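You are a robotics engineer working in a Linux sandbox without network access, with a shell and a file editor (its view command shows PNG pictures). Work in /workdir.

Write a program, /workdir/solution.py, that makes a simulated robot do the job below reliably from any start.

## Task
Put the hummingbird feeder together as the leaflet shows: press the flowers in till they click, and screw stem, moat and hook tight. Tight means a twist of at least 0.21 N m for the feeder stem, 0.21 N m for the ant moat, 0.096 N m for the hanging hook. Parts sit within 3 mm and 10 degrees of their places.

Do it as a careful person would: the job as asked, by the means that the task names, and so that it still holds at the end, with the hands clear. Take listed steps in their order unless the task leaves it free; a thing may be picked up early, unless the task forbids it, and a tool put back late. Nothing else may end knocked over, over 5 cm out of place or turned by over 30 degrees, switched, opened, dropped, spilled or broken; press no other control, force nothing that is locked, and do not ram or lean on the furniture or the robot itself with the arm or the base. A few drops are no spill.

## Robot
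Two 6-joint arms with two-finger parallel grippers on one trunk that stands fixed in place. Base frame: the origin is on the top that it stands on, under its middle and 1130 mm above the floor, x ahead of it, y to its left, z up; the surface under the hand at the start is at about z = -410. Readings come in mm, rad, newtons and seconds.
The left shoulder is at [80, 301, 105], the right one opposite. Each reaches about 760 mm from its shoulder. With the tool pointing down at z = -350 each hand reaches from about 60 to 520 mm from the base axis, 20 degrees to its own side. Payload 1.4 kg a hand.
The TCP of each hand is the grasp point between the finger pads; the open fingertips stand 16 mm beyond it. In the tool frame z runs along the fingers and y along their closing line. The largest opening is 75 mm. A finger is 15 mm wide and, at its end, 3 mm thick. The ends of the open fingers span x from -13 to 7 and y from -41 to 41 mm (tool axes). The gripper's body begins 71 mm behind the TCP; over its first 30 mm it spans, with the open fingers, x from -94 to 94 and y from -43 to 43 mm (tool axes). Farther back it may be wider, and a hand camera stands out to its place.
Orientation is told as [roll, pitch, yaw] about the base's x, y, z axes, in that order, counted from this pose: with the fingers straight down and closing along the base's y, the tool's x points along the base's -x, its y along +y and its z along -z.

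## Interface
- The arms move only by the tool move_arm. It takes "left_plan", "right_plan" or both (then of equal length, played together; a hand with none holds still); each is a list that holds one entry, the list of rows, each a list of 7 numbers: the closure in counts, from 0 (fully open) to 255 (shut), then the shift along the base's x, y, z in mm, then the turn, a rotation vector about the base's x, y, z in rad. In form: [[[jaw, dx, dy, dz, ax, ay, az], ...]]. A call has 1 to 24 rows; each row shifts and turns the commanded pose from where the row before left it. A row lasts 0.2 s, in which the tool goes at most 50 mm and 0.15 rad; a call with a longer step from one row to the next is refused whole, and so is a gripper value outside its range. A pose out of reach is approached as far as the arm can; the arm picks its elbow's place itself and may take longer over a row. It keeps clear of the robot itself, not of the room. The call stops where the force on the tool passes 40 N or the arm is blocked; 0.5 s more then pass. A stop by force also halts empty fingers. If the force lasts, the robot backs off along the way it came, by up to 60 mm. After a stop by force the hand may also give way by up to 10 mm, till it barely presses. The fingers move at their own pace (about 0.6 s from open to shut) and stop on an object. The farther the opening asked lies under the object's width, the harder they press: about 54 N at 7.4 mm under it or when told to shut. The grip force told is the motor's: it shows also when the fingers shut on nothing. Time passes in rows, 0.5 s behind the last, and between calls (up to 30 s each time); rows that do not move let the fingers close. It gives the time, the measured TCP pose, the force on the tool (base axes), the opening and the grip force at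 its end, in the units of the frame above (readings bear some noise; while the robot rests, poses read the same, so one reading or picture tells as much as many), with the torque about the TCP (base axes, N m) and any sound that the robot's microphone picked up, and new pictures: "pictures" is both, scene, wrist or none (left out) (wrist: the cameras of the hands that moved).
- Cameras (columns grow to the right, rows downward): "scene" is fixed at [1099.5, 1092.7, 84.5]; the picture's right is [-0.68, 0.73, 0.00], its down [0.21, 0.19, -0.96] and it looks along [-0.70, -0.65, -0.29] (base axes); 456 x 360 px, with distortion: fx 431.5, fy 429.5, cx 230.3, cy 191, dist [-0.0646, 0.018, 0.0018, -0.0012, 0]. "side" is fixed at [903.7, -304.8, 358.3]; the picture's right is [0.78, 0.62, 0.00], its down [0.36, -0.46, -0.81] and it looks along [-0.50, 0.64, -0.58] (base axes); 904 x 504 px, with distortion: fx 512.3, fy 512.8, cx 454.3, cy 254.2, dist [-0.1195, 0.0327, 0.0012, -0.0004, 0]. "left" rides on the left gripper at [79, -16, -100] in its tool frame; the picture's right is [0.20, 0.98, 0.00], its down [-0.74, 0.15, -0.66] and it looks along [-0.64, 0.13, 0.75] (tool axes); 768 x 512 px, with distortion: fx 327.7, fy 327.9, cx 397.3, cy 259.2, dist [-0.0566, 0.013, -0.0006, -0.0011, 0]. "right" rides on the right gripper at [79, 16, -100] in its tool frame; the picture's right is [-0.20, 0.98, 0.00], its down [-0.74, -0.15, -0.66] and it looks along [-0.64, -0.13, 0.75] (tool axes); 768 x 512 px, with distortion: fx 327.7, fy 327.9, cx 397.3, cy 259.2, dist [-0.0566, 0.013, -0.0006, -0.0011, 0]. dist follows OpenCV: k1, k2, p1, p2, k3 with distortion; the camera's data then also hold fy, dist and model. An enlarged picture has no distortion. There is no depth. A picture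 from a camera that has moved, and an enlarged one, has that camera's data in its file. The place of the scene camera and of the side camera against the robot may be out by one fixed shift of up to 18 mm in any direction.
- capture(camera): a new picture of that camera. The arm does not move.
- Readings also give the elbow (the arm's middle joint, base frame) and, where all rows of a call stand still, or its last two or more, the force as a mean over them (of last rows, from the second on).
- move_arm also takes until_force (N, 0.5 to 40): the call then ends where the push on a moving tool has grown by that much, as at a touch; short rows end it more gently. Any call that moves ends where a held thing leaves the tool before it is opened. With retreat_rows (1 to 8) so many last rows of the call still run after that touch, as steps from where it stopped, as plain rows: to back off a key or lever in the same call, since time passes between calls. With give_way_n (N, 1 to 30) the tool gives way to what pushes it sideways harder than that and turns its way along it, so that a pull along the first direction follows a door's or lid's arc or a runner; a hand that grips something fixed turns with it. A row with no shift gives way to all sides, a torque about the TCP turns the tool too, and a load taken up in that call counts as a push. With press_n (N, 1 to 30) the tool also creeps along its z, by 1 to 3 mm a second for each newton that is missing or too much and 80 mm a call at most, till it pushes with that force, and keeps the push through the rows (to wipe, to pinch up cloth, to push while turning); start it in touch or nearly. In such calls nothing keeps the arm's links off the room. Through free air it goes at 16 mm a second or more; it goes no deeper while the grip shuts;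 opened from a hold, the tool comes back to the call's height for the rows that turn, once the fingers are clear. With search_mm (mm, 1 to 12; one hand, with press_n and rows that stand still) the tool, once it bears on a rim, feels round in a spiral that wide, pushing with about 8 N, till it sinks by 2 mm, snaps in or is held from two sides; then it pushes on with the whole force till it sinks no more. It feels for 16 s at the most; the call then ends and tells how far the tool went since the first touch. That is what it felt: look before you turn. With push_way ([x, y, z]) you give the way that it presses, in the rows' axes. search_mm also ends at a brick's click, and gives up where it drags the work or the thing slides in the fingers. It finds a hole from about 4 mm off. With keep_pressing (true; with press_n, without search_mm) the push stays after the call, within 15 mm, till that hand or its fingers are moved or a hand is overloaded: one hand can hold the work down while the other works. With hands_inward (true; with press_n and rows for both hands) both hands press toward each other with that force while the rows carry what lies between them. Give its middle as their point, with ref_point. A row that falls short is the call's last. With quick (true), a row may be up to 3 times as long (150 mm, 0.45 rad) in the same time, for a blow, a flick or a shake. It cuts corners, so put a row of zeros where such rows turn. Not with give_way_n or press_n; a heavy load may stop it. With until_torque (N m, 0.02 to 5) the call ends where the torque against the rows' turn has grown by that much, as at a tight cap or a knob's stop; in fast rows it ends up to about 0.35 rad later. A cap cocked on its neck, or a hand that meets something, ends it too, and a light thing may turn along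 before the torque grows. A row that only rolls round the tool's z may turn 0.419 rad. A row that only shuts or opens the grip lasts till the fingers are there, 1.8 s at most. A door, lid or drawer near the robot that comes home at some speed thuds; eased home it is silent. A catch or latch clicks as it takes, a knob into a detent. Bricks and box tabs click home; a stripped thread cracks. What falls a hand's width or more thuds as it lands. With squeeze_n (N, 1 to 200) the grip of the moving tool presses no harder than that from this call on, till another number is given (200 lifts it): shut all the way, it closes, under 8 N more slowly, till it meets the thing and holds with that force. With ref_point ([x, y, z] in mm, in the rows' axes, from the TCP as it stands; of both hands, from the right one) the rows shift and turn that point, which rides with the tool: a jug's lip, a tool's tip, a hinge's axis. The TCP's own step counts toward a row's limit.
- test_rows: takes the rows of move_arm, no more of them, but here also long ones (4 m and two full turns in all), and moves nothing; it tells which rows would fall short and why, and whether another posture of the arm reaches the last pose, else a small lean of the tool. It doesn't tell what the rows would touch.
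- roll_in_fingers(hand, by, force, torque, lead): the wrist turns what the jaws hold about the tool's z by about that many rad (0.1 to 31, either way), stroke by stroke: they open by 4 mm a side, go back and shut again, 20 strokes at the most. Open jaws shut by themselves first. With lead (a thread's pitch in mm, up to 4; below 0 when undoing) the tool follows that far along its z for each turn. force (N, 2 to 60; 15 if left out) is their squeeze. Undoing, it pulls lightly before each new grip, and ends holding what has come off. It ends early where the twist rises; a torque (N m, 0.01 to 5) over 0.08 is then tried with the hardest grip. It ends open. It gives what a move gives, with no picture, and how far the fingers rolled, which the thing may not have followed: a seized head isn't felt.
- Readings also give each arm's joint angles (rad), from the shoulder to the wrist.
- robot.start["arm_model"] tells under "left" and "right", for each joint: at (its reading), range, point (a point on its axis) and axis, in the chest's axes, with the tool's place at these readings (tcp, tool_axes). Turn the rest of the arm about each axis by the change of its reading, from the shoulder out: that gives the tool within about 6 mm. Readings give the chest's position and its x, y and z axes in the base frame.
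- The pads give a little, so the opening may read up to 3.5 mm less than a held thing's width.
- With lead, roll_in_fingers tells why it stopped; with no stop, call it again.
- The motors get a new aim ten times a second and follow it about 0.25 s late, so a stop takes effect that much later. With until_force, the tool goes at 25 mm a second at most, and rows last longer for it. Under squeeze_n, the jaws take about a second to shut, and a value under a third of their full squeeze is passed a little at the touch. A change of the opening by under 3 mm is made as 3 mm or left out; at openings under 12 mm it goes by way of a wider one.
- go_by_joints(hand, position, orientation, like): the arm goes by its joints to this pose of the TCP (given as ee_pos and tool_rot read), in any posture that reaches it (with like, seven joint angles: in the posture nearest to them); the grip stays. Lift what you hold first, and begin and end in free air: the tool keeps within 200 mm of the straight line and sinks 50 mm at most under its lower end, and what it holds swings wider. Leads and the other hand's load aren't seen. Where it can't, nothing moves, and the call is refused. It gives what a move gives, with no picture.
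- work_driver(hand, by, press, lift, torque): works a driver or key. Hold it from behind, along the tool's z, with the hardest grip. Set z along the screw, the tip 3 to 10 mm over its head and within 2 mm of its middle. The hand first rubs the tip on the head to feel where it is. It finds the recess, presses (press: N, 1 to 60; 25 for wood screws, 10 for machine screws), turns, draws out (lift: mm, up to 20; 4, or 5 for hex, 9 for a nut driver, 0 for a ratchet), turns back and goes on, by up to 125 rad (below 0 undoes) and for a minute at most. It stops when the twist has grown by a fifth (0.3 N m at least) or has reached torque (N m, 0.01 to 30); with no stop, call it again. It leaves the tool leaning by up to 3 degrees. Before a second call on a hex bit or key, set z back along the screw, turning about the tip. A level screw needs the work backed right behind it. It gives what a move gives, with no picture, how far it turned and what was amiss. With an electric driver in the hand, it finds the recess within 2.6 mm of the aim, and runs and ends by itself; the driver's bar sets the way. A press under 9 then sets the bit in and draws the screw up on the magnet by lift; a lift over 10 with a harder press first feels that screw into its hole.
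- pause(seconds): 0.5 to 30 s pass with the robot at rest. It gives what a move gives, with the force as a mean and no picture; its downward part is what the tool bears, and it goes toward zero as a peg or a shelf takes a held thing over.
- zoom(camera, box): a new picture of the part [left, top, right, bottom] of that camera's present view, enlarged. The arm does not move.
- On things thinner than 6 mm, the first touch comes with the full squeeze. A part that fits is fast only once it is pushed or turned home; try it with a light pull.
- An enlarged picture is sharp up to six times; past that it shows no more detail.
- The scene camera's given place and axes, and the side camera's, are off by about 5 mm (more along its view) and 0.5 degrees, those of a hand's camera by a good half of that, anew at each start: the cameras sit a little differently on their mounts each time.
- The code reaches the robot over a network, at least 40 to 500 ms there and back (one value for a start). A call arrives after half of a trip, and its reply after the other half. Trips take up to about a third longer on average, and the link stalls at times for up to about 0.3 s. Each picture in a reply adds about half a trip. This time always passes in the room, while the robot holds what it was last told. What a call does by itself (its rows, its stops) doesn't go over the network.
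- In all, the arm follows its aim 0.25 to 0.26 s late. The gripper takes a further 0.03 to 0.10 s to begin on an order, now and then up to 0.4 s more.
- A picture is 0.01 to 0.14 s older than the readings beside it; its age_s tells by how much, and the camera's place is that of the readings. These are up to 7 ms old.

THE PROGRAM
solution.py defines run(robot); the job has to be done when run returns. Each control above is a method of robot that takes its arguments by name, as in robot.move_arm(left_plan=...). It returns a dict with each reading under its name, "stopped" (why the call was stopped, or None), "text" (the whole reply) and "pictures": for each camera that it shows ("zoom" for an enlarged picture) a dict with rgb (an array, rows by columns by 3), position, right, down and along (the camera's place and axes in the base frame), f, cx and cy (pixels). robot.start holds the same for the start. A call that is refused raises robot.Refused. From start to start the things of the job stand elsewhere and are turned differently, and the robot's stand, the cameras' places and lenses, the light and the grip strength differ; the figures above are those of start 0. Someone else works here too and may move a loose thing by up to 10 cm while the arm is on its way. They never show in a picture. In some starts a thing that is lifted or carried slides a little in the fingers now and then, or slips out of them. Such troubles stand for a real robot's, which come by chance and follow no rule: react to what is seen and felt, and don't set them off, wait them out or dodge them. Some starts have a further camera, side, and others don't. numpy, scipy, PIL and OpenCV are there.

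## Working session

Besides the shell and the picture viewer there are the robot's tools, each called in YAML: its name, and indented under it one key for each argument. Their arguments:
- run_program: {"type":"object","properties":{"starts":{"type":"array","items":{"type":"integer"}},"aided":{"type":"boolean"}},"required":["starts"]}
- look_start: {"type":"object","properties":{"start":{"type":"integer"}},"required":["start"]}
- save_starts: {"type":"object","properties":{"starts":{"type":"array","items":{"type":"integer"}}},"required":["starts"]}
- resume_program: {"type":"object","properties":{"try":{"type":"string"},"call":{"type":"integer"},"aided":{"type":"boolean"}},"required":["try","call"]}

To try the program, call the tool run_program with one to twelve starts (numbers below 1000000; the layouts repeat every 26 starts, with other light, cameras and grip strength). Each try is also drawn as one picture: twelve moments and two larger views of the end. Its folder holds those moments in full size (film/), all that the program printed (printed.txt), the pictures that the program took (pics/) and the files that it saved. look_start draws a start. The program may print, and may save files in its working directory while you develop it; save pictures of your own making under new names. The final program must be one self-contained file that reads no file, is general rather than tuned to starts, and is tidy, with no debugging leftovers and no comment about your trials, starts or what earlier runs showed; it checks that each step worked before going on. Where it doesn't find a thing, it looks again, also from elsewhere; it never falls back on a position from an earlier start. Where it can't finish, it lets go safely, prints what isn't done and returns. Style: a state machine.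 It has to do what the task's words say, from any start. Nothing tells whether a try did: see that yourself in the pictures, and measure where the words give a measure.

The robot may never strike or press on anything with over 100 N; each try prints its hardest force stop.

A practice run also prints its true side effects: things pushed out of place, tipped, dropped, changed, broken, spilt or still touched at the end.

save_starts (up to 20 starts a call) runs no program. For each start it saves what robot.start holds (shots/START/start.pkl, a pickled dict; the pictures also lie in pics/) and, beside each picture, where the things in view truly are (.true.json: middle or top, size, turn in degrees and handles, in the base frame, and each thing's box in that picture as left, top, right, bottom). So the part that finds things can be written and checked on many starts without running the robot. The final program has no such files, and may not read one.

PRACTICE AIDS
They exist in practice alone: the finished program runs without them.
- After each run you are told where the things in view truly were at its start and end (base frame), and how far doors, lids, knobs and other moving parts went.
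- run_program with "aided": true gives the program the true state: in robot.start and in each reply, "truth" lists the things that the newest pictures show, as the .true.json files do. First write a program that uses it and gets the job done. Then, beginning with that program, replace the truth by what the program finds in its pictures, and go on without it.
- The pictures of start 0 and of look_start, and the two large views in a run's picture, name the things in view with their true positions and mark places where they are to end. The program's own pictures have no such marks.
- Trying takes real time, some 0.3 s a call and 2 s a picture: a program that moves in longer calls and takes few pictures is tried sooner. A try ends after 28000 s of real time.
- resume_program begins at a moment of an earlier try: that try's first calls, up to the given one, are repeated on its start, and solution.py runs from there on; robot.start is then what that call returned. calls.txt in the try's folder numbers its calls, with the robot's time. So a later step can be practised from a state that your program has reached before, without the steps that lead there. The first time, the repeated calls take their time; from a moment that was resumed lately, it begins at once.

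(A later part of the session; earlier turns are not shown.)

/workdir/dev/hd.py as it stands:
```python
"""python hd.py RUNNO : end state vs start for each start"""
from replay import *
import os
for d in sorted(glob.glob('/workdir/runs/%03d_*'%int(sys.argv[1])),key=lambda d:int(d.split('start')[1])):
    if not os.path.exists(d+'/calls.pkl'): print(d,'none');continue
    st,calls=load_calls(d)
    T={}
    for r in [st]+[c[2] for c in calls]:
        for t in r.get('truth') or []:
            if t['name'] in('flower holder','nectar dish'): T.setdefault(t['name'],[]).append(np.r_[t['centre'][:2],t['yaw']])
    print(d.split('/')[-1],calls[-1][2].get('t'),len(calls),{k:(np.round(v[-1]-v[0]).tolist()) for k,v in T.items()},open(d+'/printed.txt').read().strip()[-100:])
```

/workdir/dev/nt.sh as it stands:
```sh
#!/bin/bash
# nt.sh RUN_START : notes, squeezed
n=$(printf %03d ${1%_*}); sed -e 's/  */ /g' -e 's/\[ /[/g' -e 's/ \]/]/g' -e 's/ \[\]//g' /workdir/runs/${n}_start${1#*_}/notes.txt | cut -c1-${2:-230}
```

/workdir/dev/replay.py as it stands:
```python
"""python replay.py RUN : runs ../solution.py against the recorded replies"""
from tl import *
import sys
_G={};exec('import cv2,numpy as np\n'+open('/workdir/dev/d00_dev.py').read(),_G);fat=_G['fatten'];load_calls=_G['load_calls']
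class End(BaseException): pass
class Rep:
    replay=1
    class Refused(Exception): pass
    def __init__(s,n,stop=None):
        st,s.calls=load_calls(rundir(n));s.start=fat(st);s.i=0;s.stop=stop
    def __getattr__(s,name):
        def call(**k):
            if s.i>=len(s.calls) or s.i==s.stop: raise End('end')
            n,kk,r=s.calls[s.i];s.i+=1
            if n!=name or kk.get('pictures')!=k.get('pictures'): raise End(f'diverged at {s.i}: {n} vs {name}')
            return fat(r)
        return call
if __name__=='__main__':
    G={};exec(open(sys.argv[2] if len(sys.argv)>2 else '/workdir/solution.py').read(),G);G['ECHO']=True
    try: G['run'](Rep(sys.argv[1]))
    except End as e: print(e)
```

run_program:
  starts: [12,13,14,15,16,17,18,19,20,21,22,24]
  aided: true

```text
start 12: the program ran to its end; ended at 1422 s after 773 calls; force stops 0; side effects: none; picture: runs/023_start12/film.png
truly, at the start (base frame, mm): nectar dish middle [315.0, 332.0, -379.0], turned 92.0 degrees; perch ring middle [289.0, 139.0, -404.0], turned 95.0 degrees; insect guard middle [479.0, 132.0, -402.0], turned 74.0 degrees; feeder cover middle [305.0, 503.0, -398.0], turned 83.0 degrees; sun shade middle [372.0, 689.0, -393.0], turned 107.0 degrees; flower port middle [456.0, 454.0, -394.0], turned 59.0 degrees; flower port middle [474.0, 485.0, -394.0], turned 59.0 degrees; flower port middle [493.0, 516.0, -394.0], turned 59.0 degrees; flower port middle [422.0, 475.0, -394.0], turned 59.0 degrees; flower port middle [440.0, 506.0, -394.0], turned 59.0 degrees; flower port middle [459.0, 537.0, -394.0], turned 59.0 degrees; feeder stem middle [535.0, 285.0, -361.0], turned 91.0 degrees; ant moat middle [499.0, -13.0, -390.0], turned 59.0 degrees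; hanging hook middle [424.0, 309.0, -381.0], turned 70.0 degrees
truly, at the end (base frame, mm): nectar dish middle [321.0, 329.0, -379.0], turned 85.0 degrees; perch ring middle [322.0, 329.0, -386.0], turned 139.0 degrees; insect guard middle [321.0, 330.0, -392.0], turned 96.0 degrees; feeder cover middle [320.0, 330.0, -370.0], turned 27.0 degrees; sun shade middle [322.0, 330.0, -288.0], turned 63.0 degrees; flower port middle [322.0, 370.0, -370.0], turned 26.0 degrees; flower port middle [285.0, 311.0, -370.0], turned 13.0 degrees; flower port middle [319.0, 290.0, -370.0], turned 42.0 degrees; flower port middle [354.0, 308.0, -370.0], turned 12.0 degrees; flower port middle [356.0, 348.0, -370.0], turned 21.0 degrees; flower port middle [287.0, 351.0, -370.0], turned 59.0 degrees; feeder stem middle [321.0, 329.0, -310.0], turned -25.0 degrees; ant moat middle [198.0, 341.0, -392.0], turned 58.0 degrees; hanging hook middle [424.0, 309.0, -381.0], turned 70.0 degrees; flower holder middle [455.0, 493.0, -403.0], turned 59.0 degrees; leaflet middle [32.0, 417.0, -277.0], turned 96.0 degrees
Not done: moat, hook (the fingers missed the moat).

start 13: the program ran to its end; ended at 2177 s after 1002 calls; force stops 0; side effects: none; picture: runs/023_start13/film.png
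truly, at the start (base frame, mm): nectar dish middle [338.0, 323.0, -379.0], turned 122.0 degrees; perch ring middle [324.0, 46.0, -404.0], turned 92.0 degrees; insect guard middle [485.0, 131.0, -402.0], turned 89.0 degrees; feeder cover middle [315.0, 511.0, -398.0], turned 99.0 degrees; sun shade middle [344.0, 746.0, -393.0], turned 77.0 degrees; flower port middle [470.0, 458.0, -394.0], turned 83.0 degrees; flower port middle [474.0, 494.0, -394.0], turned 83.0 degrees; flower port middle [479.0, 530.0, -394.0], turned 83.0 degrees; flower port middle [430.0, 463.0, -394.0], turned 83.0 degrees; flower port middle [435.0, 499.0, -394.0], turned 83.0 degrees; flower port middle [439.0, 535.0, -394.0], turned 83.0 degrees; feeder stem middle [494.0, 278.0, -361.0], turned 99.0 degrees; ant moat middle [507.0, 11.0, -390.0], turned 99.0 degrees; hanging hook middle [525.0, 366.0, -381.0], turned 108.0 degrees
truly, at the end (base frame, mm): nectar dish middle [355.0, 331.0, -379.0], turned 107.0 degrees; perch ring middle [354.0, 331.0, -386.0], turned 82.0 degrees; insect guard middle [354.0, 331.0, -392.0], turned 102.0 degrees; feeder cover middle [355.0, 332.0, -370.0], turned 51.0 degrees; sun shade middle [355.0, 331.0, -288.0], turned 6.0 degrees; flower port middle [341.0, 369.0, -370.0], turned 53.0 degrees; flower port middle [316.0, 338.0, -370.0], turned 40.0 degrees; flower port middle [330.0, 301.0, -370.0], turned 32.0 degrees; flower port middle [369.0, 294.0, -370.0], turned 8.0 degrees; flower port middle [394.0, 325.0, -370.0], turned 45.0 degrees; flower port middle [380.0, 363.0, -370.0], turned 67.0 degrees; feeder stem middle [355.0, 331.0, -310.0], turned 73.0 degrees; ant moat middle [355.0, 331.0, -252.0], turned 105.0 degrees; hanging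 hook middle [354.0, 331.0, -213.0], turned 176.0 degrees; leaflet middle [51.0, 406.0, -277.0], turned 99.0 degrees
The feeder is put together.

start 14: the program ran to its end; ended at 1999 s after 1019 calls; force stops 0; side effects: none; picture: runs/023_start14/film.png
truly, at the start (base frame, mm): nectar dish middle [343.0, 363.0, -379.0], turned 76.0 degrees; perch ring middle [275.0, 43.0, -404.0], turned 83.0 degrees; insect guard middle [474.0, 121.0, -402.0], turned 91.0 degrees; feeder cover middle [293.0, 535.0, -398.0], turned 94.0 degrees; sun shade middle [365.0, 710.0, -393.0], turned 80.0 degrees; flower port middle [483.0, 501.0, -394.0], turned 103.0 degrees; flower port middle [475.0, 536.0, -394.0], turned 103.0 degrees; flower port middle [467.0, 571.0, -394.0], turned 103.0 degrees; flower port middle [444.0, 492.0, -394.0], turned 103.0 degrees; flower port middle [436.0, 527.0, -394.0], turned 103.0 degrees; flower port middle [428.0, 562.0, -394.0], turned 103.0 degrees; feeder stem middle [365.0, 246.0, -361.0], turned 122.0 degrees; ant moat middle [439.0, -29.0, -390.0], turned 86.0 degrees; hanging hook middle [533.0, 392.0, -381.0], turned 124.0 degrees
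truly, at the end (base frame, mm): nectar dish middle [343.0, 341.0, -379.0], turned 47.0 degrees; perch ring middle [342.0, 342.0, -386.0], turned 92.0 degrees; insect guard middle [342.0, 341.0, -392.0], turned -5.0 degrees; feeder cover middle [342.0, 341.0, -370.0], turned 32.0 degrees; sun shade middle [343.0, 341.0, -288.0], turned 13.0 degrees; flower port middle [308.0, 320.0, -370.0], turned 81.0 degrees; flower port middle [307.0, 360.0, -370.0], turned 107.0 degrees; flower port middle [341.0, 381.0, -370.0], turned 42.0 degrees; flower port middle [376.0, 362.0, -370.0], turned 95.0 degrees; flower port middle [378.0, 322.0, -370.0], turned 105.0 degrees; flower port middle [344.0, 301.0, -370.0], turned 117.0 degrees; feeder stem middle [343.0, 341.0, -310.0], turned 99.0 degrees; ant moat middle [343.0, 341.0, -252.0], turned 97.0 degrees; hanging hook middle [342.0, 341.0, -213.0], turned 176.0 degrees; leaflet middle [66.0, 414.0, -277.0], turned 91.0 degrees
The feeder is put together.

start 15: the program ran to its end; ended at 1207 s after 633 calls; force stops 0; side effects: none; picture: runs/023_start15/film.png
truly, at the start (base frame, mm): nectar dish middle [341.0, 325.0, -379.0], turned 108.0 degrees; perch ring middle [306.0, 98.0, -404.0], turned 78.0 degrees; insect guard middle [495.0, 154.0, -402.0], turned 91.0 degrees; feeder cover middle [314.0, 493.0, -398.0], turned 85.0 degrees; sun shade middle [320.0, 730.0, -393.0], turned 99.0 degrees; flower port middle [467.0, 462.0, -394.0], turned 84.0 degrees; flower port middle [471.0, 497.0, -394.0], turned 84.0 degrees; flower port middle [475.0, 533.0, -394.0], turned 84.0 degrees; flower port middle [427.0, 466.0, -394.0], turned 84.0 degrees; flower port middle [431.0,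 502.0, -394.0], turned 84.0 degrees; flower port middle [435.0, 538.0, -394.0], turned 84.0 degrees; feeder stem middle [550.0, 372.0, -361.0], turned 73.0 degrees; ant moat middle [469.0, 28.0, -390.0], turned 94.0 degrees; hanging hook middle [473.0, 372.0, -381.0], turned 85.0 degrees
truly, at the end (base frame, mm): nectar dish middle [342.0, 326.0, -379.0], turned 103.0 degrees; perch ring middle [344.0, 327.0, -386.0], turned 157.0 degrees; insect guard middle [342.0, 327.0, -392.0], turned 108.0 degrees; feeder cover middle [342.0, 326.0, -370.0], turned 47.0 degrees; sun shade middle [324.0, 730.0, -393.0], turned 98.0 degrees; flower port middle [303.0, 336.0, -370.0], turned 20.0 degrees; flower port middle [315.0, 297.0, -370.0], turned 41.0 degrees; flower port middle [354.0, 288.0, -370.0], turned -12.0 degrees; flower port middle [370.0, 356.0, -370.0], turned 72.0 degrees; flower port middle [381.0, 317.0, -370.0], turned 15.0 degrees; flower port middle [331.0, 365.0, -370.0], turned 63.0 degrees; feeder stem middle [342.0, 326.0, -309.0], turned -49.0 degrees; ant moat middle [469.0, 28.0, -390.0], turned 94.0 degrees; hanging hook middle [473.0, 372.0, -381.0], turned 85.0 degrees; flower holder middle [446.0, 496.0, -403.0], turned 83.0 degrees
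Not done: shade, moat, hook (the fingers missed the shade).

start 16: the program ran to its end; ended at 1809 s after 977 calls; force stops 0; side effects: none; picture: runs/023_start16/film.png
truly, at the start (base frame, mm): nectar dish middle [320.0, 356.0, -379.0], turned 55.0 degrees; perch ring middle [252.0, 56.0, -404.0], turned 102.0 degrees; insect guard middle [486.0, 143.0, -402.0], turned 82.0 degrees; feeder cover middle [312.0, 540.0, -398.0], turned 90.0 degrees; sun shade middle [451.0, 706.0, -393.0], turned 104.0 degrees; flower port middle [454.0, 509.0, -394.0], turned 88.0 degrees; flower port middle [455.0, 545.0, -394.0], turned 88.0 degrees; flower port middle [456.0, 581.0, -394.0], turned 88.0 degrees; flower port middle [414.0, 510.0, -394.0], turned 88.0 degrees; flower port middle [415.0, 546.0, -394.0], turned 88.0 degrees; flower port middle [416.0, 582.0, -394.0], turned 88.0 degrees; feeder stem middle [474.0, 279.0, -361.0], turned 94.0 degrees; ant moat middle [435.0, 18.0, -390.0], turned 80.0 degrees; hanging hook middle [526.0, 370.0, -381.0], turned 124.0 degrees
truly, at the end (base frame, mm): nectar dish middle [313.0, 360.0, -379.0], turned 40.0 degrees; perch ring middle [314.0, 360.0, -386.0], turned -165.0 degrees; insect guard middle [313.0, 360.0, -392.0], turned 99.0 degrees; feeder cover middle [313.0, 360.0, -370.0], turned 43.0 degrees; sun shade middle [314.0, 360.0, -288.0], turned 50.0 degrees; flower port middle [304.0, 399.0, -370.0], turned 57.0 degrees; flower port middle [284.0, 333.0, -370.0], turned 56.0 degrees; flower port middle [275.0, 371.0, -370.0], turned 52.0 degrees; flower port middle [322.0, 321.0, -370.0], turned 58.0 degrees; flower port middle [351.0, 348.0, -370.0], turned 50.0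 degrees; flower port middle [342.0, 387.0, -370.0], turned 73.0 degrees; feeder stem middle [313.0, 360.0, -310.0], turned 77.0 degrees; ant moat middle [313.0, 360.0, -252.0], turned -162.0 degrees; hanging hook middle [313.0, 360.0, -213.0], turned -179.0 degrees; leaflet middle [76.0, 407.0, -277.0], turned 88.0 degrees
The feeder is put together.

start 17: the program ran to its end; ended at 242 s after 124 calls; force stops 0; side effects: none; picture: runs/023_start17/film.png
truly, at the start (base frame, mm): nectar dish middle [314.0, 346.0, -379.0], turned 71.0 degrees; perch ring middle [289.0, 121.0, -404.0], turned 65.0 degrees; insect guard middle [514.0, 146.0, -402.0], turned 96.0 degrees; feeder cover middle [311.0, 517.0, -398.0], turned 91.0 degrees; sun shade middle [312.0, 734.0, -393.0], turned 68.0 degrees; flower port middle [456.0, 505.0, -394.0], turned 77.0 degrees; flower port middle [464.0, 540.0, -394.0], turned 77.0 degrees; flower port middle [472.0, 575.0, -394.0], turned 77.0 degrees; flower port middle [417.0, 514.0, -394.0], turned 77.0 degrees; flower port middle [425.0, 549.0, -394.0], turned 77.0 degrees; flower port middle [433.0, 584.0, -394.0], turned 77.0 degrees; feeder stem middle [472.0, 257.0, -361.0], turned 92.0 degrees; ant moat middle [455.0, 13.0, -390.0], turned 77.0 degrees; hanging hook middle [442.0, 360.0, -381.0], turned 109.0 degrees
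truly, at the end (base frame, mm): nectar dish middle [313.0, 346.0, -379.0], turned 71.0 degrees; perch ring middle [313.0, 347.0, -386.0], turned 129.0 degrees; insect guard middle [313.0, 347.0, -392.0], turned 124.0 degrees; feeder cover middle [311.0, 517.0, -398.0], turned 91.0 degrees; sun shade middle [312.0, 734.0, -393.0], turned 68.0 degrees; flower port middle [456.0, 505.0, -394.0], turned 77.0 degrees; flower port middle [464.0, 540.0, -394.0], turned 77.0 degrees; flower port middle [472.0, 575.0, -394.0], turned 77.0 degrees; flower port middle [417.0, 514.0, -394.0], turned 77.0 degrees; flower port middle [425.0, 549.0, -394.0], turned 77.0 degrees; flower port middle [433.0, 584.0, -394.0], turned 77.0 degrees; feeder stem middle [472.0, 257.0, -361.0], turned 92.0 degrees; ant moat middle [455.0, 13.0, -390.0], turned 77.0 degrees; hanging hook middle [442.0, 360.0, -381.0], turned 109.0 degrees; flower holder middle [444.0, 545.0, -403.0], turned 77.0 degrees; leaflet middle [65.0, 483.0, -277.0], turned 81.0 degrees
Not done: guard, cover, flower, flower, flower, flower, flower, flower, stem, shade, moat, hook (the feeder is not where it was).

start 18: the program ran to its end; ended at 1758 s after 979 calls; force stops 0; side effects: none; picture: runs/023_start18/film.png
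truly, at the start (base frame, mm): nectar dish middle [337.0, 355.0, -379.0], turned 93.0 degrees; perch ring middle [313.0, 164.0, -404.0], turned 90.0 degrees; insect guard middle [492.0, 217.0, -402.0], turned 85.0 degrees; feeder cover middle [346.0, 527.0, -398.0], turned 75.0 degrees; sun shade middle [344.0, 746.0, -393.0], turned 126.0 degrees; flower port middle [502.0, 449.0, -394.0], turned 65.0 degrees; flower port middle [517.0, 481.0, -394.0], turned 65.0 degrees; flower port middle [532.0, 514.0, -394.0], turned 65.0 degrees; flower port middle [466.0, 466.0, -394.0], turned 65.0 degrees; flower port middle [481.0, 498.0, -394.0], turned 65.0 degrees; flower port middle [496.0, 531.0, -394.0], turned 65.0 degrees; feeder stem middle [471.0, 317.0, -361.0], turned 66.0 degrees; ant moat middle [472.0, -13.0, -390.0], turned 88.0 degrees; hanging hook middle [520.0, 319.0, -381.0], turned 94.0 degrees
truly, at the end (base frame, mm): nectar dish middle [331.0, 350.0, -379.0], turned 77.0 degrees; perch ring middle [331.0, 350.0, -386.0], turned 101.0 degrees; insect guard middle [331.0, 349.0, -392.0], turned 93.0 degrees; feeder cover middle [331.0, 350.0, -370.0], turned 26.0 degrees; sun shade middle [331.0, 350.0, -288.0], turned 65.0 degrees; flower port middle [298.0, 372.0, -370.0], turned 21.0 degrees; flower port middle [295.0, 332.0, -370.0], turned 6.0 degrees; flower port middle [329.0, 310.0, -370.0], turned 39.0 degrees; flower port middle [364.0, 328.0, -370.0], turned 10.0 degrees; flower port middle [367.0, 368.0, -370.0], turned 54.0 degrees; flower port middle [334.0, 390.0, -370.0], turned 58.0 degrees; feeder stem middle [331.0, 350.0, -310.0], turned 43.0 degrees; ant moat middle [331.0, 350.0, -252.0], turned 106.0 degrees; hanging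 hook middle [331.0, 350.0, -213.0], turned 180.0 degrees; leaflet middle [59.0, 371.0, -277.0], turned 101.0 degrees
The feeder is put together.

start 19: the program ran to its end; ended at 2156 s after 1212 calls; force stops 0; side effects: none; picture: runs/023_start19/film.png
truly, at the start (base frame, mm): nectar dish middle [369.0, 334.0, -379.0], turned 68.0 degrees; perch ring middle [263.0, 118.0, -404.0], turned 94.0 degrees; insect guard middle [496.0, 149.0, -402.0], turned 86.0 degrees; feeder cover middle [303.0, 512.0, -398.0], turned 85.0 degrees; sun shade middle [325.0, 729.0, -393.0], turned 80.0 degrees; flower port middle [466.0, 471.0, -394.0], turned 93.0 degrees; flower port middle [464.0, 507.0, -394.0], turned 93.0 degrees; flower port middle [463.0, 543.0, -394.0], turned 93.0 degrees; flower port middle [426.0, 469.0, -394.0], turned 93.0 degrees; flower port middle [424.0, 505.0, -394.0], turned 93.0 degrees; flower port middle [423.0, 541.0, -394.0], turned 93.0 degrees; feeder stem middle [510.0, 308.0, -361.0], turned 112.0 degrees; ant moat middle [520.0, 31.0, -390.0], turned 121.0 degrees; hanging hook middle [492.0, 405.0, -381.0], turned 99.0 degrees
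truly, at the end (base frame, mm): nectar dish middle [386.0, 334.0, -379.0], turned 59.0 degrees; perch ring middle [386.0, 335.0, -386.0], turned 107.0 degrees; insect guard middle [386.0, 335.0, -392.0], turned 103.0 degrees; feeder cover middle [385.0, 335.0, -370.0], turned 43.0 degrees; sun shade middle [386.0, 334.0, -288.0], turned 15.0 degrees; flower port middle [395.0, 296.0, -370.0], turned 91.0 degrees; flower port middle [356.0, 307.0, -370.0], turned 59.0 degrees; flower port middle [347.0, 346.0, -370.0], turned 127.0 degrees; flower port middle [376.0, 374.0, -370.0], turned 61.0 degrees; flower port middle [414.0, 362.0, -370.0], turned 57.0 degrees; flower port middle [424.0, 323.0, -370.0], turned 48.0 degrees; feeder stem middle [386.0, 334.0, -310.0], turned 93.0 degrees; ant moat middle [386.0, 334.0, -252.0], turned 130.0 degrees; hanging hook middle [386.0, 334.0, -213.0], turned 179.0 degrees; leaflet middle [39.0, 369.0, -277.0], turned 89.0 degrees
The feeder is put together.

start 20: the program ran to its end; ended at 1880 s after 969 calls; force stops 0; side effects: none; picture: runs/023_start20/film.png
truly, at the start (base frame, mm): nectar dish middle [341.0, 322.0, -379.0], turned 109.0 degrees; perch ring middle [300.0, 115.0, -404.0], turned 99.0 degrees; insect guard middle [497.0, 116.0, -402.0], turned 63.0 degrees; feeder cover middle [272.0, 513.0, -398.0], turned 99.0 degrees; sun shade middle [331.0, 739.0, -393.0], turned 85.0 degrees; flower port middle [461.0, 473.0, -394.0], turned 116.0 degrees; flower port middle [446.0, 506.0, -394.0], turned 116.0 degrees; flower port middle [430.0, 538.0, -394.0], turned 116.0 degrees; flower port middle [425.0, 456.0, -394.0], turned 116.0 degrees; flower port middle [410.0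, 489.0, -394.0], turned 116.0 degrees; flower port middle [394.0, 521.0, -394.0], turned 116.0 degrees; feeder stem middle [518.0, 322.0, -361.0], turned 90.0 degrees; ant moat middle [462.0, -16.0, -390.0], turned 114.0 degrees; hanging hook middle [467.0, 371.0, -381.0], turned 66.0 degrees
truly, at the end (base frame, mm): nectar dish middle [356.0, 324.0, -379.0], turned 96.0 degrees; perch ring middle [356.0, 323.0, -386.0], turned 109.0 degrees; insect guard middle [356.0, 324.0, -392.0], turned 77.0 degrees; feeder cover middle [355.0, 323.0, -370.0], turned 45.0 degrees; sun shade middle [356.0, 324.0, -288.0], turned 14.0 degrees; flower port middle [327.0, 295.0, -370.0], turned 74.0 degrees; flower port middle [317.0, 334.0, -370.0], turned 116.0 degrees; flower port middle [345.0, 362.0, -370.0], turned 121.0 degrees; flower port middle [384.0, 352.0, -370.0], turned 101.0 degrees; flower port middle [394.0, 313.0, -370.0], turned 113.0 degrees; flower port middle [366.0, 285.0, -370.0], turned 43.0 degrees; feeder stem middle [356.0, 324.0, -310.0], turned 61.0 degrees; ant moat middle [356.0, 324.0, -252.0], turned 123.0 degrees; hanging hook middle [356.0, 324.0, -213.0], turned -5.0 degrees; leaflet middle [64.0, 328.0, -277.0], turned 93.0 degrees
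The feeder is put together.

start 21: the program ran to its end; ended at 2239 s after 1014 calls; force stops 0; side effects: none; picture: runs/023_start21/film.png
truly, at the start (base frame, mm): nectar dish middle [345.0, 356.0, -379.0], turned 64.0 degrees; perch ring middle [315.0, 130.0, -404.0], turned 93.0 degrees; insect guard middle [506.0, 145.0, -402.0], turned 100.0 degrees; feeder cover middle [260.0, 551.0, -398.0], turned 88.0 degrees; sun shade middle [393.0, 725.0, -393.0], turned 69.0 degrees; flower port middle [490.0, 490.0, -394.0], turned 73.0 degrees; flower port middle [500.0, 525.0, -394.0], turned 73.0 degrees; flower port middle [511.0, 559.0, -394.0], turned 73.0 degrees; flower port middle [452.0, 502.0, -394.0], turned 73.0 degrees; flower port middle [462.0, 536.0, -394.0], turned 73.0 degrees; flower port middle [473.0, 571.0, -394.0], turned 73.0 degrees; feeder stem middle [545.0, 272.0, -361.0], turned 92.0 degrees; ant moat middle [356.0, -25.0, -390.0], turned 52.0 degrees; hanging hook middle [547.0, 320.0, -381.0], turned 107.0 degrees
truly, at the end (base frame, mm): nectar dish middle [348.0, 356.0, -379.0], turned 51.0 degrees; perch ring middle [348.0, 356.0, -386.0], turned 114.0 degrees; insect guard middle [348.0, 356.0, -392.0], turned 118.0 degrees; feeder cover middle [348.0, 355.0, -370.0], turned 35.0 degrees; sun shade middle [348.0, 355.0, -288.0], turned 13.0 degrees; flower port middle [312.0, 372.0, -370.0], turned 18.0 degrees; flower port middle [315.0, 332.0, -370.0], turned 10.0 degrees; flower port middle [351.0, 315.0, -370.0], turned 44.0 degrees; flower port middle [384.0, 338.0, -370.0], turned 12.0 degrees; flower port middle [381.0, 378.0, -370.0], turned 73.0 degrees; flower port middle [344.0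, 395.0, -370.0], turned 60.0 degrees; feeder stem middle [348.0, 356.0, -310.0], turned 170.0 degrees; ant moat middle [348.0, 356.0, -252.0], turned 81.0 degrees; hanging hook middle [348.0, 356.0, -213.0], turned 178.0 degrees
The feeder is put together.

start 22: the program ran to its end; ended at 2091 s after 989 calls; force stops 0; side effects: none; picture: runs/023_start22/film.png
truly, at the start (base frame, mm): nectar dish middle [382.0, 335.0, -379.0], turned 107.0 degrees; perch ring middle [311.0, 39.0, -404.0], turned 89.0 degrees; insect guard middle [483.0, 153.0, -402.0], turned 98.0 degrees; feeder cover middle [288.0, 533.0, -398.0], turned 84.0 degrees; sun shade middle [310.0, 727.0, -393.0], turned 126.0 degrees; flower port middle [517.0, 469.0, -394.0], turned 102.0 degrees; flower port middle [510.0, 505.0, -394.0], turned 102.0 degrees; flower port middle [502.0, 540.0, -394.0], turned 102.0 degrees; flower port middle [478.0, 461.0, -394.0], turned 102.0 degrees; flower port middle [470.0, 496.0, -394.0], turned 102.0 degrees; flower port middle [463.0, 532.0, -394.0], turned 102.0 degrees; feeder stem middle [549.0, 366.0, -361.0], turned 60.0 degrees; ant moat middle [459.0, 16.0, -390.0], turned 112.0 degrees; hanging hook middle [498.0, 306.0, -381.0], turned 120.0 degrees
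truly, at the end (base frame, mm): nectar dish middle [403.0, 344.0, -379.0], turned 94.0 degrees; perch ring middle [402.0, 344.0, -386.0], turned 110.0 degrees; insect guard middle [402.0, 344.0, -392.0], turned 36.0 degrees; feeder cover middle [403.0, 344.0, -370.0], turned 31.0 degrees; sun shade middle [404.0, 344.0, -288.0], turned 58.0 degrees; flower port middle [403.0, 304.0, -370.0], turned 73.0 degrees; flower port middle [368.0, 323.0, -370.0], turned 79.0 degrees; flower port middle [368.0, 363.0, -370.0], turned 122.0 degrees; flower port middle [402.0, 384.0, -370.0], turned 90.0 degrees; flower port middle [437.0, 364.0, -370.0], turned 88.0 degrees; flower port middle [438.0, 324.0, -370.0], turned 117.0 degrees; feeder stem middle [403.0, 344.0, -310.0], turned 31.0 degrees; ant moat middle [403.0, 344.0, -252.0], turned 125.0 degrees; hanging hook middle [402.0, 344.0, -213.0], turned 172.0 degrees; leaflet middle [70.0, 367.0, -277.0], turned 88.0 degrees
The feeder is put together.

start 24: the program ran to its end; ended at 2082 s after 960 calls; force stops 0; side effects: none; picture: runs/023_start24/film.png
truly, at the start (base frame, mm): nectar dish middle [333.0, 301.0, -379.0], turned 93.0 degrees; perch ring middle [277.0, 100.0, -404.0], turned 90.0 degrees; insect guard middle [492.0, 137.0, -402.0], turned 116.0 degrees; feeder cover middle [265.0, 483.0, -398.0], turned 112.0 degrees; sun shade middle [353.0, 686.0, -393.0], turned 82.0 degrees; flower port middle [450.0, 456.0, -394.0], turned 78.0 degrees; flower port middle [458.0, 491.0, -394.0], turned 78.0 degrees; flower port middle [466.0, 526.0, -394.0], turned 78.0 degrees; flower port middle [411.0, 464.0, -394.0], turned 78.0 degrees; flower port middle [419.0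, 499.0, -394.0], turned 78.0 degrees; flower port middle [427.0, 535.0, -394.0], turned 78.0 degrees; feeder stem middle [550.0, 261.0, -361.0], turned 106.0 degrees; ant moat middle [452.0, 22.0, -390.0], turned 104.0 degrees; hanging hook middle [543.0, 374.0, -381.0], turned 111.0 degrees
truly, at the end (base frame, mm): nectar dish middle [328.0, 306.0, -379.0], turned 80.0 degrees; perch ring middle [327.0, 307.0, -386.0], turned 110.0 degrees; insect guard middle [327.0, 307.0, -392.0], turned -130.0 degrees; feeder cover middle [327.0, 307.0, -370.0], turned 57.0 degrees; sun shade middle [327.0, 307.0, -288.0], turned -92.0 degrees; flower port middle [309.0, 342.0, -370.0], turned 45.0 degrees; flower port middle [287.0, 309.0, -370.0], turned 1.0 degrees; flower port middle [305.0, 273.0, -370.0], turned 31.0 degrees; flower port middle [367.0, 304.0, -370.0], turned 25.0 degrees; flower port middle [345.0, 271.0, -370.0], turned -20.0 degrees; flower port middle [349.0, 340.0, -370.0], turned 31.0 degrees; feeder stem middle [328.0, 306.0, -310.0], turned -25.0 degrees; ant moat middle [328.0, 306.0, -252.0], turned 112.0 degrees; hanging hook middle [327.0, 306.0, -213.0], turned 174.0 degrees; leaflet middle [51.0, 370.0, -277.0], turned 88.0 degrees
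The feeder is put together.
```

```bash
cd /workdir; for s in 12 13 14 15 16 17 18 19 20 21 22 24; do echo "--- $s"; dev/nt.sh 23_$s 130 | grep -E "SETBACK|LOST|! \[|tight after|Trace" | grep -v "heard: snap'" | uniq -f1 -c | head -12; done; cd dev; python hd.py 23 | cut -c1-130
```

```text
--- 12
      1 [131] ! ['stopped in row 6 (left hand): the held thing left the tool; the commanded pose is now the measured one']
      1 [131] SETBACK the arm was stopped on its way
      1 [132] LOST T(275 594 z0 y83 t0) [292.36 590.4 70.04]
      1 [158] ! ['stopped in row 5 (left hand): the held thing left the tool; the commanded pose is now the measured one']
      1 [158] SETBACK the arm was stopped on its way
      1 [159] LOST T(261 600 z0 y83 t0) [289.39 593.18 148.17]
      1 [185] ! ['stopped in row 6 (left hand): the held thing left the tool; the commanded pose is now the measured one']
      1 [185] SETBACK the arm was stopped on its way
      1 [186] LOST T(261 601 z0 y83 t0) [278.85 603.2 71.58]
      1 [609] ! ['stopped in row 23 (left hand): the torque grew by the amount asked; the commanded pose is now the measured one']
      1 [641] tight after 3.09 idle 0.04
      1 [698] ! ['heard: thud']
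--- 13
      1 [524] ! ['stopped in row 23 (left hand): the torque grew by the amount asked; the commanded pose is now the measured one']
      1 [546] tight after 3.05 idle 0.05
      1 [665] ! ['stopped in row 6 (left hand): the torque grew by the amount asked; the commanded pose is now the measured one']
      1 [734] ! ['stopped in row 14 (left hand): the torque grew by the amount asked; the commanded pose is now the measured one']
      1 [761] tight after 3.07 idle 0.06
      1 [979] ! ['stopped in row 8 (left hand): the torque grew by the amount asked; the commanded pose is now the measured one']
      1 [998] tight after 6.04 idle 0.05
--- 14
      1 [571] ! ['stopped in row 23 (left hand): the torque grew by the amount asked; the commanded pose is now the measured one']
      1 [592] tight after 3.06 idle 0.04
      1 [747] ! ['stopped in row 23 (left hand): the torque grew by the amount asked; the commanded pose is now the measured one']
      1 [774] tight after 3.08 idle 0.05
      1 [995] ! ['stopped in row 7 (left hand): the torque grew by the amount asked; the commanded pose is now the measured one']
      1 [1015] tight after 6.04 idle 0.04
--- 15
      1 [162] SETBACK the flower is not where it was
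      1 [503] ! ['stopped in row 21 (left hand): the torque grew by the amount asked; the commanded pose is now the measured one']
      1 [525] tight after 3.04 idle 0.05
      8 [536] SETBACK the fingers missed the shade
      1 [631] ! ['stopped in row 3 (left hand): the arm was blocked (forearm on something outside); the commanded pose is now the measured
--- 16
      2 [101] SETBACK the feeder is not where it was
      1 [519] ! ['stopped in row 23 (left hand): the torque grew by the amount asked; the commanded pose is now the measured one']
      1 [538] tight after 3.04 idle 0.03
      1 [665] ! ['stopped in row 24 (left hand): the torque grew by the amount asked; the commanded pose is now the measured one']
      1 [704] ! ['stopped in row 22 (left hand): the torque grew by the amount asked; the commanded pose is now the measured one']
      1 [734] tight after 3.08 idle 0.06
      1 [952] ! ['stopped in row 8 (left hand): the torque grew by the amount asked; the commanded pose is now the measured one']
      1 [973] tight after 6.04 idle 0.04
--- 17
      8 [93] SETBACK the feeder is not where it was
--- 18
      1 [524] ! ['stopped in row 22 (left hand): the torque grew by the amount asked; the commanded pose is now the measured one']
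      1 [550] tight after 3.06 idle 0.04
      1 [699] ! ['stopped in row 23 (left hand): the torque grew by the amount asked; the commanded pose is now the measured one']
      1 [722] tight after 3.06 idle 0.04
      1 [739] ! ['stopped in row 6 (left hand): the held thing left the tool; the commanded pose is now the measured one']
      1 [739] SETBACK the arm was stopped on its way
      1 [740] LOST T(523 320 z0 y93 t0) [524.53 319.71 99.59]
      1 [955] ! ['stopped in row 8 (left hand): the torque grew by the amount asked; the commanded pose is now the measured one']
      1 [975] tight after 6.03 idle 0.04
--- 19
      1 [512] ! ['stopped in row 6 (left hand): the torque grew by the amount asked; the commanded pose is now the measured one']
      1 [583] ! ['stopped in row 12 (left hand): the torque grew by the amount asked; the commanded pose is now the measured one']
      1 [602] tight after 3.03 idle 0.03
      1 [696] ! ['stopped in row 4 (left hand): the torque grew by the amount asked; the commanded pose is now the measured one']
      1 [723] ! ['stopped in row 5 (left hand): the torque grew by the amount asked; the commanded pose is now the measured one']
      1 [763] ! ['stopped in row 7 (left hand): the torque grew by the amount asked; the commanded pose is now the measured one']
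      1 [787] ! ['stopped in row 6 (left hand): the torque grew by the amount asked; the commanded pose is now the measured one']
      1 [812] ! ['stopped in row 12 (left hand): the torque grew by the amount asked; the commanded pose is now the measured one']
      1 [835] ! ['stopped in row 5 (left hand): the torque grew by the amount asked; the commanded pose is now the measured one']
      1 [879] ! ['stopped in row 8 (left hand): the torque grew by the amount asked; the commanded pose is now the measured one']
      1 [905] tight after 3.07 idle 0.04
      1 [1042] ! ['stopped in row 17 (left hand): the torque grew by the amount asked; the commanded pose is now the measured one']
--- 20
      1 [505] ! ['stopped in row 22 (left hand): the torque grew by the amount asked; the commanded pose is now the measured one']
      1 [530] tight after 3.06 idle 0.04
      1 [674] ! ['stopped in row 23 (left hand): the torque grew by the amount asked; the commanded pose is now the measured one']
      1 [702] tight after 3.07 idle 0.07
      1 [712] SETBACK the hook is not where it was
      1 [946] ! ['stopped in row 7 (left hand): the torque grew by the amount asked; the commanded pose is now the measured one']
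      1 [965] tight after 6.03 idle 0.05
--- 21
      1 [253] SETBACK the flower does not go in
      1 [554] ! ['stopped in row 22 (left hand): the torque grew by the amount asked; the commanded pose is now the measured one']
      1 [574] tight after 3.03 idle 0.04
      1 [717] ! ['stopped in row 4 (left hand): the torque grew by the amount asked; the commanded pose is now the measured one']
      1 [744] ! ['stopped in row 17 (left hand): the torque grew by the amount asked; the commanded pose is now the measured one']
      1 [767] tight after 3.06 idle 0.05
      1 [987] ! ['stopped in row 7 (left hand): the torque grew by the amount asked; the commanded pose is now the measured one']
      1 [1010] tight after 6.04 idle 0.05
--- 22
      1 [477] ! ['stopped in row 22 (left hand): the torque grew by the amount asked; the commanded pose is now the measured one']
      1 [499] tight after 3.04 idle 0.04
      3 [598] ! ['stopped in row 5 (left hand): the torque grew by the amount asked; the commanded pose is now the measured one']
      1 [722] ! ['stopped in row 24 (left hand): the torque grew by the amount asked; the commanded pose is now the measured one']
      1 [742] tight after 3.04 idle 0.04
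      1 [962] ! ['stopped in row 8 (left hand): the torque grew by the amount asked; the commanded pose is now the measured one']
      1 [985] tight after 6.05 idle 0.05
--- 24
      1 [151] SETBACK the flower is not where it was
      1 [490] ! ['stopped in row 22 (left hand): the torque grew by the amount asked; the commanded pose is now the measured one']
      1 [512] tight after 3.04 idle 0.05
      2 [524] SETBACK the fingers missed the shade
      1 [683] ! ['stopped in row 5 (left hand): the torque grew by the amount asked; the commanded pose is now the measured one']
      1 [710] ! ['stopped in row 16 (left hand): the torque grew by the amount asked; the commanded pose is now the measured one']
      1 [736] tight after 3.06 idle 0.07
      1 [937] ! ['stopped in row 7 (left hand): the torque grew by the amount asked; the commanded pose is now the measured one']
      1 [956] tight after 6.02 idle 0.04
023_start12 1421.5 773 {'nectar dish': [6.0, -3.0, -7.0], 'flower holder': [-2.0, -2.0, 0.0]} Not done: moat, hook (the fingers mi
023_start13 2176.8 1002 {'nectar dish': [17.0, 8.0, -15.0], 'flower holder': [-8.0, -5.0, -1.0]} The feeder is put together.
023_start14 1999.3 1019 {'nectar dish': [0.0, -22.0, -29.0], 'flower holder': [-5.0, -3.0, 0.0]} The feeder is put together.
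023_start15 1206.4 633 {'nectar dish': [1.0, 1.0, -5.0], 'flower holder': [-5.0, -4.0, -1.0]} Not done: shade, moat, hook (the fin
023_start16 1808.5 977 {'nectar dish': [-7.0, 4.0, -15.0], 'flower holder': [-9.0, -8.0, 0.0]} The feeder is put together.
023_start17 241.7 124 {'nectar dish': [-1.0, 0.0, 0.0], 'flower holder': [0.0, 0.0, 0.0]} r, flower, flower, flower, flower, flowe
023_start18 1758.0 979 {'nectar dish': [-6.0, -5.0, -16.0], 'flower holder': [-8.0, -4.0, -1.0]} The feeder is put together.
023_start19 2156.2 1212 {'nectar dish': [17.0, 0.0, -9.0], 'flower holder': [-5.0, -2.0, -2.0]} The feeder is put together.
023_start20 1879.8 969 {'nectar dish': [15.0, 2.0, -13.0], 'flower holder': [-5.0, -4.0, 1.0]} The feeder is put together.
023_start21 2239.1 1014 {'nectar dish': [3.0, 0.0, -13.0], 'flower holder': [-6.0, -4.0, 1.0]} The feeder is put together.
023_start22 2091.2 989 {'nectar dish': [21.0, 9.0, -13.0], 'flower holder': [-2.0, -3.0, 2.0]} The feeder is put together.
023_start24 2082.1 960 {'nectar dish': [-5.0, 5.0, -13.0], 'flower holder': [-9.0, -4.0, 0.0]} The feeder is put together.
```

```bash
cd /workdir/dev; ./nt.sh 23_12 170 | awk -F'[][]' '$2>=112 && $2<=215' | grep -v -E "down|== (CHOOSE|RECOVER)" | head -48; echo ...; ./nt.sh 23_12 170 | awk -F'[][]' '$2>=672 && $2<=720' | grep -v "down"
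```

```text
[113] == CHECK guard
[114] feeder 0 False 2 0.74 320 [-1.17 -0.99 -0.01] 0.00 T(316 332 z0 y92 t0)
[114] check 0.00 [0. 0. 0.] [-0. 0.] 0.88 T(316 332 z10 y102 t0) T(316 332 z0 y92 t0)
[116] feeder 0 False 2 0.74 291 [0.32 -0.28 -0.01] 0.00 T(316 332 z0 y92 t0)
[116] check 0.00 [0. 0. 0.] [-0. 0.] 0.77 T(316 332 z10 y102 t0) T(316 332 z0 y92 t0)
[116] == APPROACH cover
[120] look 80 [0.88 0.23 -0.51] 23.82 yaw 0.00 tilt -0.00 T(305 503 z0 y83 t0)
[122] look 25 [-29.79 86.95 0.12] 23.80 yaw 0.00 tilt -0.00 T(276 590 z0 y83 t0)
[125] look 80 [-0.15 0.23 -0.63] 23.31 yaw 0.00 tilt -0.00 T(276 590 z0 y83 t0)
[127] look 25 [-0.24 0. -0.13] 23.37 yaw 0.00 tilt -0.00 T(276 590 z0 y83 t0)
[127] == GRASP cover
[129] at grasp [0.17 -0.22 0.26] T(276 590 z0 y83 t0)
[130] closed 27.00 T(276 591 z0 y83 t0)
[131] ! ['stopped in row 6 (left hand): the held thing left the tool; the commanded pose is now the measured one']
[131] SETBACK the arm was stopped on its way
[132] LOST T(275 594 z0 y83 t0) [292.36 590.4 70.04]
[135] == SEEK cover
[146] == APPROACH cover
[150] look 80 [0.13 1.49 -0.77] 22.95 yaw 0.00 tilt -0.00 T(275 594 z0 y83 t0)
[152] look 25 [-0.35 -0.58 -0.34] 23.12 yaw 0.00 tilt -0.00 T(275 594 z0 y83 t0)
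[152] == GRASP cover
[154] at grasp [0.01 0.13 0.25] T(275 594 z0 y83 t0)
[155] closed 27.00 T(275 594 z0 y83 t0)
[157] held 3 0.97 [-0.3 -0.25 -0.01] [-0.27 0.44] T(275 595 z40 y83 t0) [288.79 592.54 39.35]
[157] == CARRY cover
[158] ! ['stopped in row 5 (left hand): the held thing left the tool; the commanded pose is now the measured one']
[158] SETBACK the arm was stopped on its way
[159] LOST T(261 600 z0 y83 t0) [289.39 593.18 148.17]
[161] == SEEK cover
[172] == APPROACH cover
[176] look 80 [0.76 1.1 -0.64] 23.70 yaw 0.00 tilt -0.00 T(261 600 z0 y83 t0)
[178] look 25 [-0.12 -0.04 -0.31] 23.84 yaw 0.00 tilt -0.00 T(261 600 z0 y83 t0)
[178] == GRASP cover
[183] at grasp [-0.4 -0.85 -0.09] T(261 600 z0 y83 t0)
[184] closed 27.00 T(261 600 z0 y83 t0)
[185] ! ['stopped in row 6 (left hand): the held thing left the tool; the commanded pose is now the measured one']
[185] SETBACK the arm was stopped on its way
[186] LOST T(261 601 z0 y83 t0) [278.85 603.2 71.58]
[189] == SEEK cover
[200] == APPROACH cover
[204] look 80 [0.11 0.46 -0.86] 23.48 yaw 0.00 tilt -0.00 T(261 601 z0 y83 t0)
[206] look 25 [-0.1 -0.26 -0.16] 23.16 yaw 0.00 tilt -0.00 T(261 601 z0 y83 t0)
[206] == GRASP cover
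[208] at grasp [-0.09 -0.29 -0.21] T(261 601 z0 y83 t0)
[209] closed 27.00 T(261 601 z0 y83 t0)
[211] held 3 0.98 [-0.27 -0.16 -0.01] [-0.28 0.46] T(262 602 z41 y83 t0) [275.64 599.66 40.64]
[211] == CARRY cover
[214] held 3 0.91 [-0.01 -0.06 -0.01] [0.08 0.13] T(314 329 z82 y34 t1) [329.27 326.53 83.24]
...
[672] lower (0, 0) 101.00 [1.91 0.29 105.74] T(321 329 z106 y62 t2) 
[672] == RELEASE shade
[675] == CHECK shade
[676] feeder 0 False 11 0.87 405 [0.91 0.58 -0.01] -0.47 T(321 329 z0 y85 t0)
[676] check 0.98 [0.3 0.21 0.01] [0.52 0.69] 0.64 T(321 329 z105 y62 t0) T(321 329 z0 y85 t0)
[676] == CHOOSE None
[676] == APPROACH moat
[680] look 80 [-1.56 2.35 0.04] -0.01 yaw 0.00 tilt 40.00 T(499 -13 z0 y59 t0)
[682] look 25 [0.9 -0.89 -0.32] -0.01 yaw 0.00 tilt 35.00 T(499 -13 z0 y59 t0)
[682] == GRASP moat
[684] at grasp [0.48 -0.42 -0.27] T(499 -13 z0 y59 t0)
[685] closed 46.70 T(499 -12 z0 y59 t0)
[687] held 3 0.65 [1.29 -0.68 -0.01] [-0.01 0.19] T(501 -13 z38 y59 t1) [517.13 -17.06 37.84]
[687] held 12 0.82 [3.91 -3.1 -1.58] [-3.13 -0.02] T(501 -13 z38 y59 t1) [519.76 -19.48 36.27]
[687] == CARRY moat
[690] held 3 0.83 [0.05 0.16 0.01] [0.9 -0.32] T(322 327 z175 y100 t3) [339.82 326.92 170.82]
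[690] feeder 0 False 11 0.87 345 [-4.89 -1.05 -0.] 2.60 T(321 329 z0 y85 t0)
[690] == INSERT moat
[692] held 3 0.81 [0.02 0.15 0.01] [0.33 -0.08] T(316 328 z162 y100 t2) [332.75 327.79 158.27]
[692] feeder 0 False 11 0.83 303 [0.25 -0.19 -0.] 1.39 T(321 329 z0 y85 t0)
[693] feeder 0 True 11 0.59 69 [-0.56 1.09 -0.] -0.00 T(321 329 z0 y85 t0)
[695] lower (0, 0) 146.50 [0.18 -0.19 146.76] T(314 328 z151 y100 t2) 
[696] lower (0, 0) 142.25 [2.2 0.37 145.2] T(316 328 z149 y100 t2) 
[696] == RELEASE moat
[698] ! ['heard: thud']
[699] == SCREW moat
[702] feeder 0 False 12 0.63 456 [6.8 1.68 0.01] -3.94 T(321 329 z0 y85 t0)
[703] feeder 0 True 12 0.34 114 [-0.71 0.35 0.] -0.00 T(321 329 z0 y85 t0)
[707] regrip 0.00 [-0.52 -0.09 -0.46] T(198 341 z-1 y58 t149)
[707] SETBACK the fingers missed the moat
[707] == RECOVER moat
[711] == SCREW moat
[713] feeder 0 False 12 0.66 515 [-0.12 -0.22 0.01] 3.58 T(321 329 z0 y85 t0)
[714] feeder 0 True 12 0.40 150 [-0.79 0.45 0.01] -0.00 T(321 329 z0 y85 t0)
[716] regrip 0.00 [0.52 0.48 -0.25] T(198 341 z-1 y58 t149)
[716] SETBACK the fingers missed the moat
[716] == RECOVER moat
[720] == SCREW moat
```

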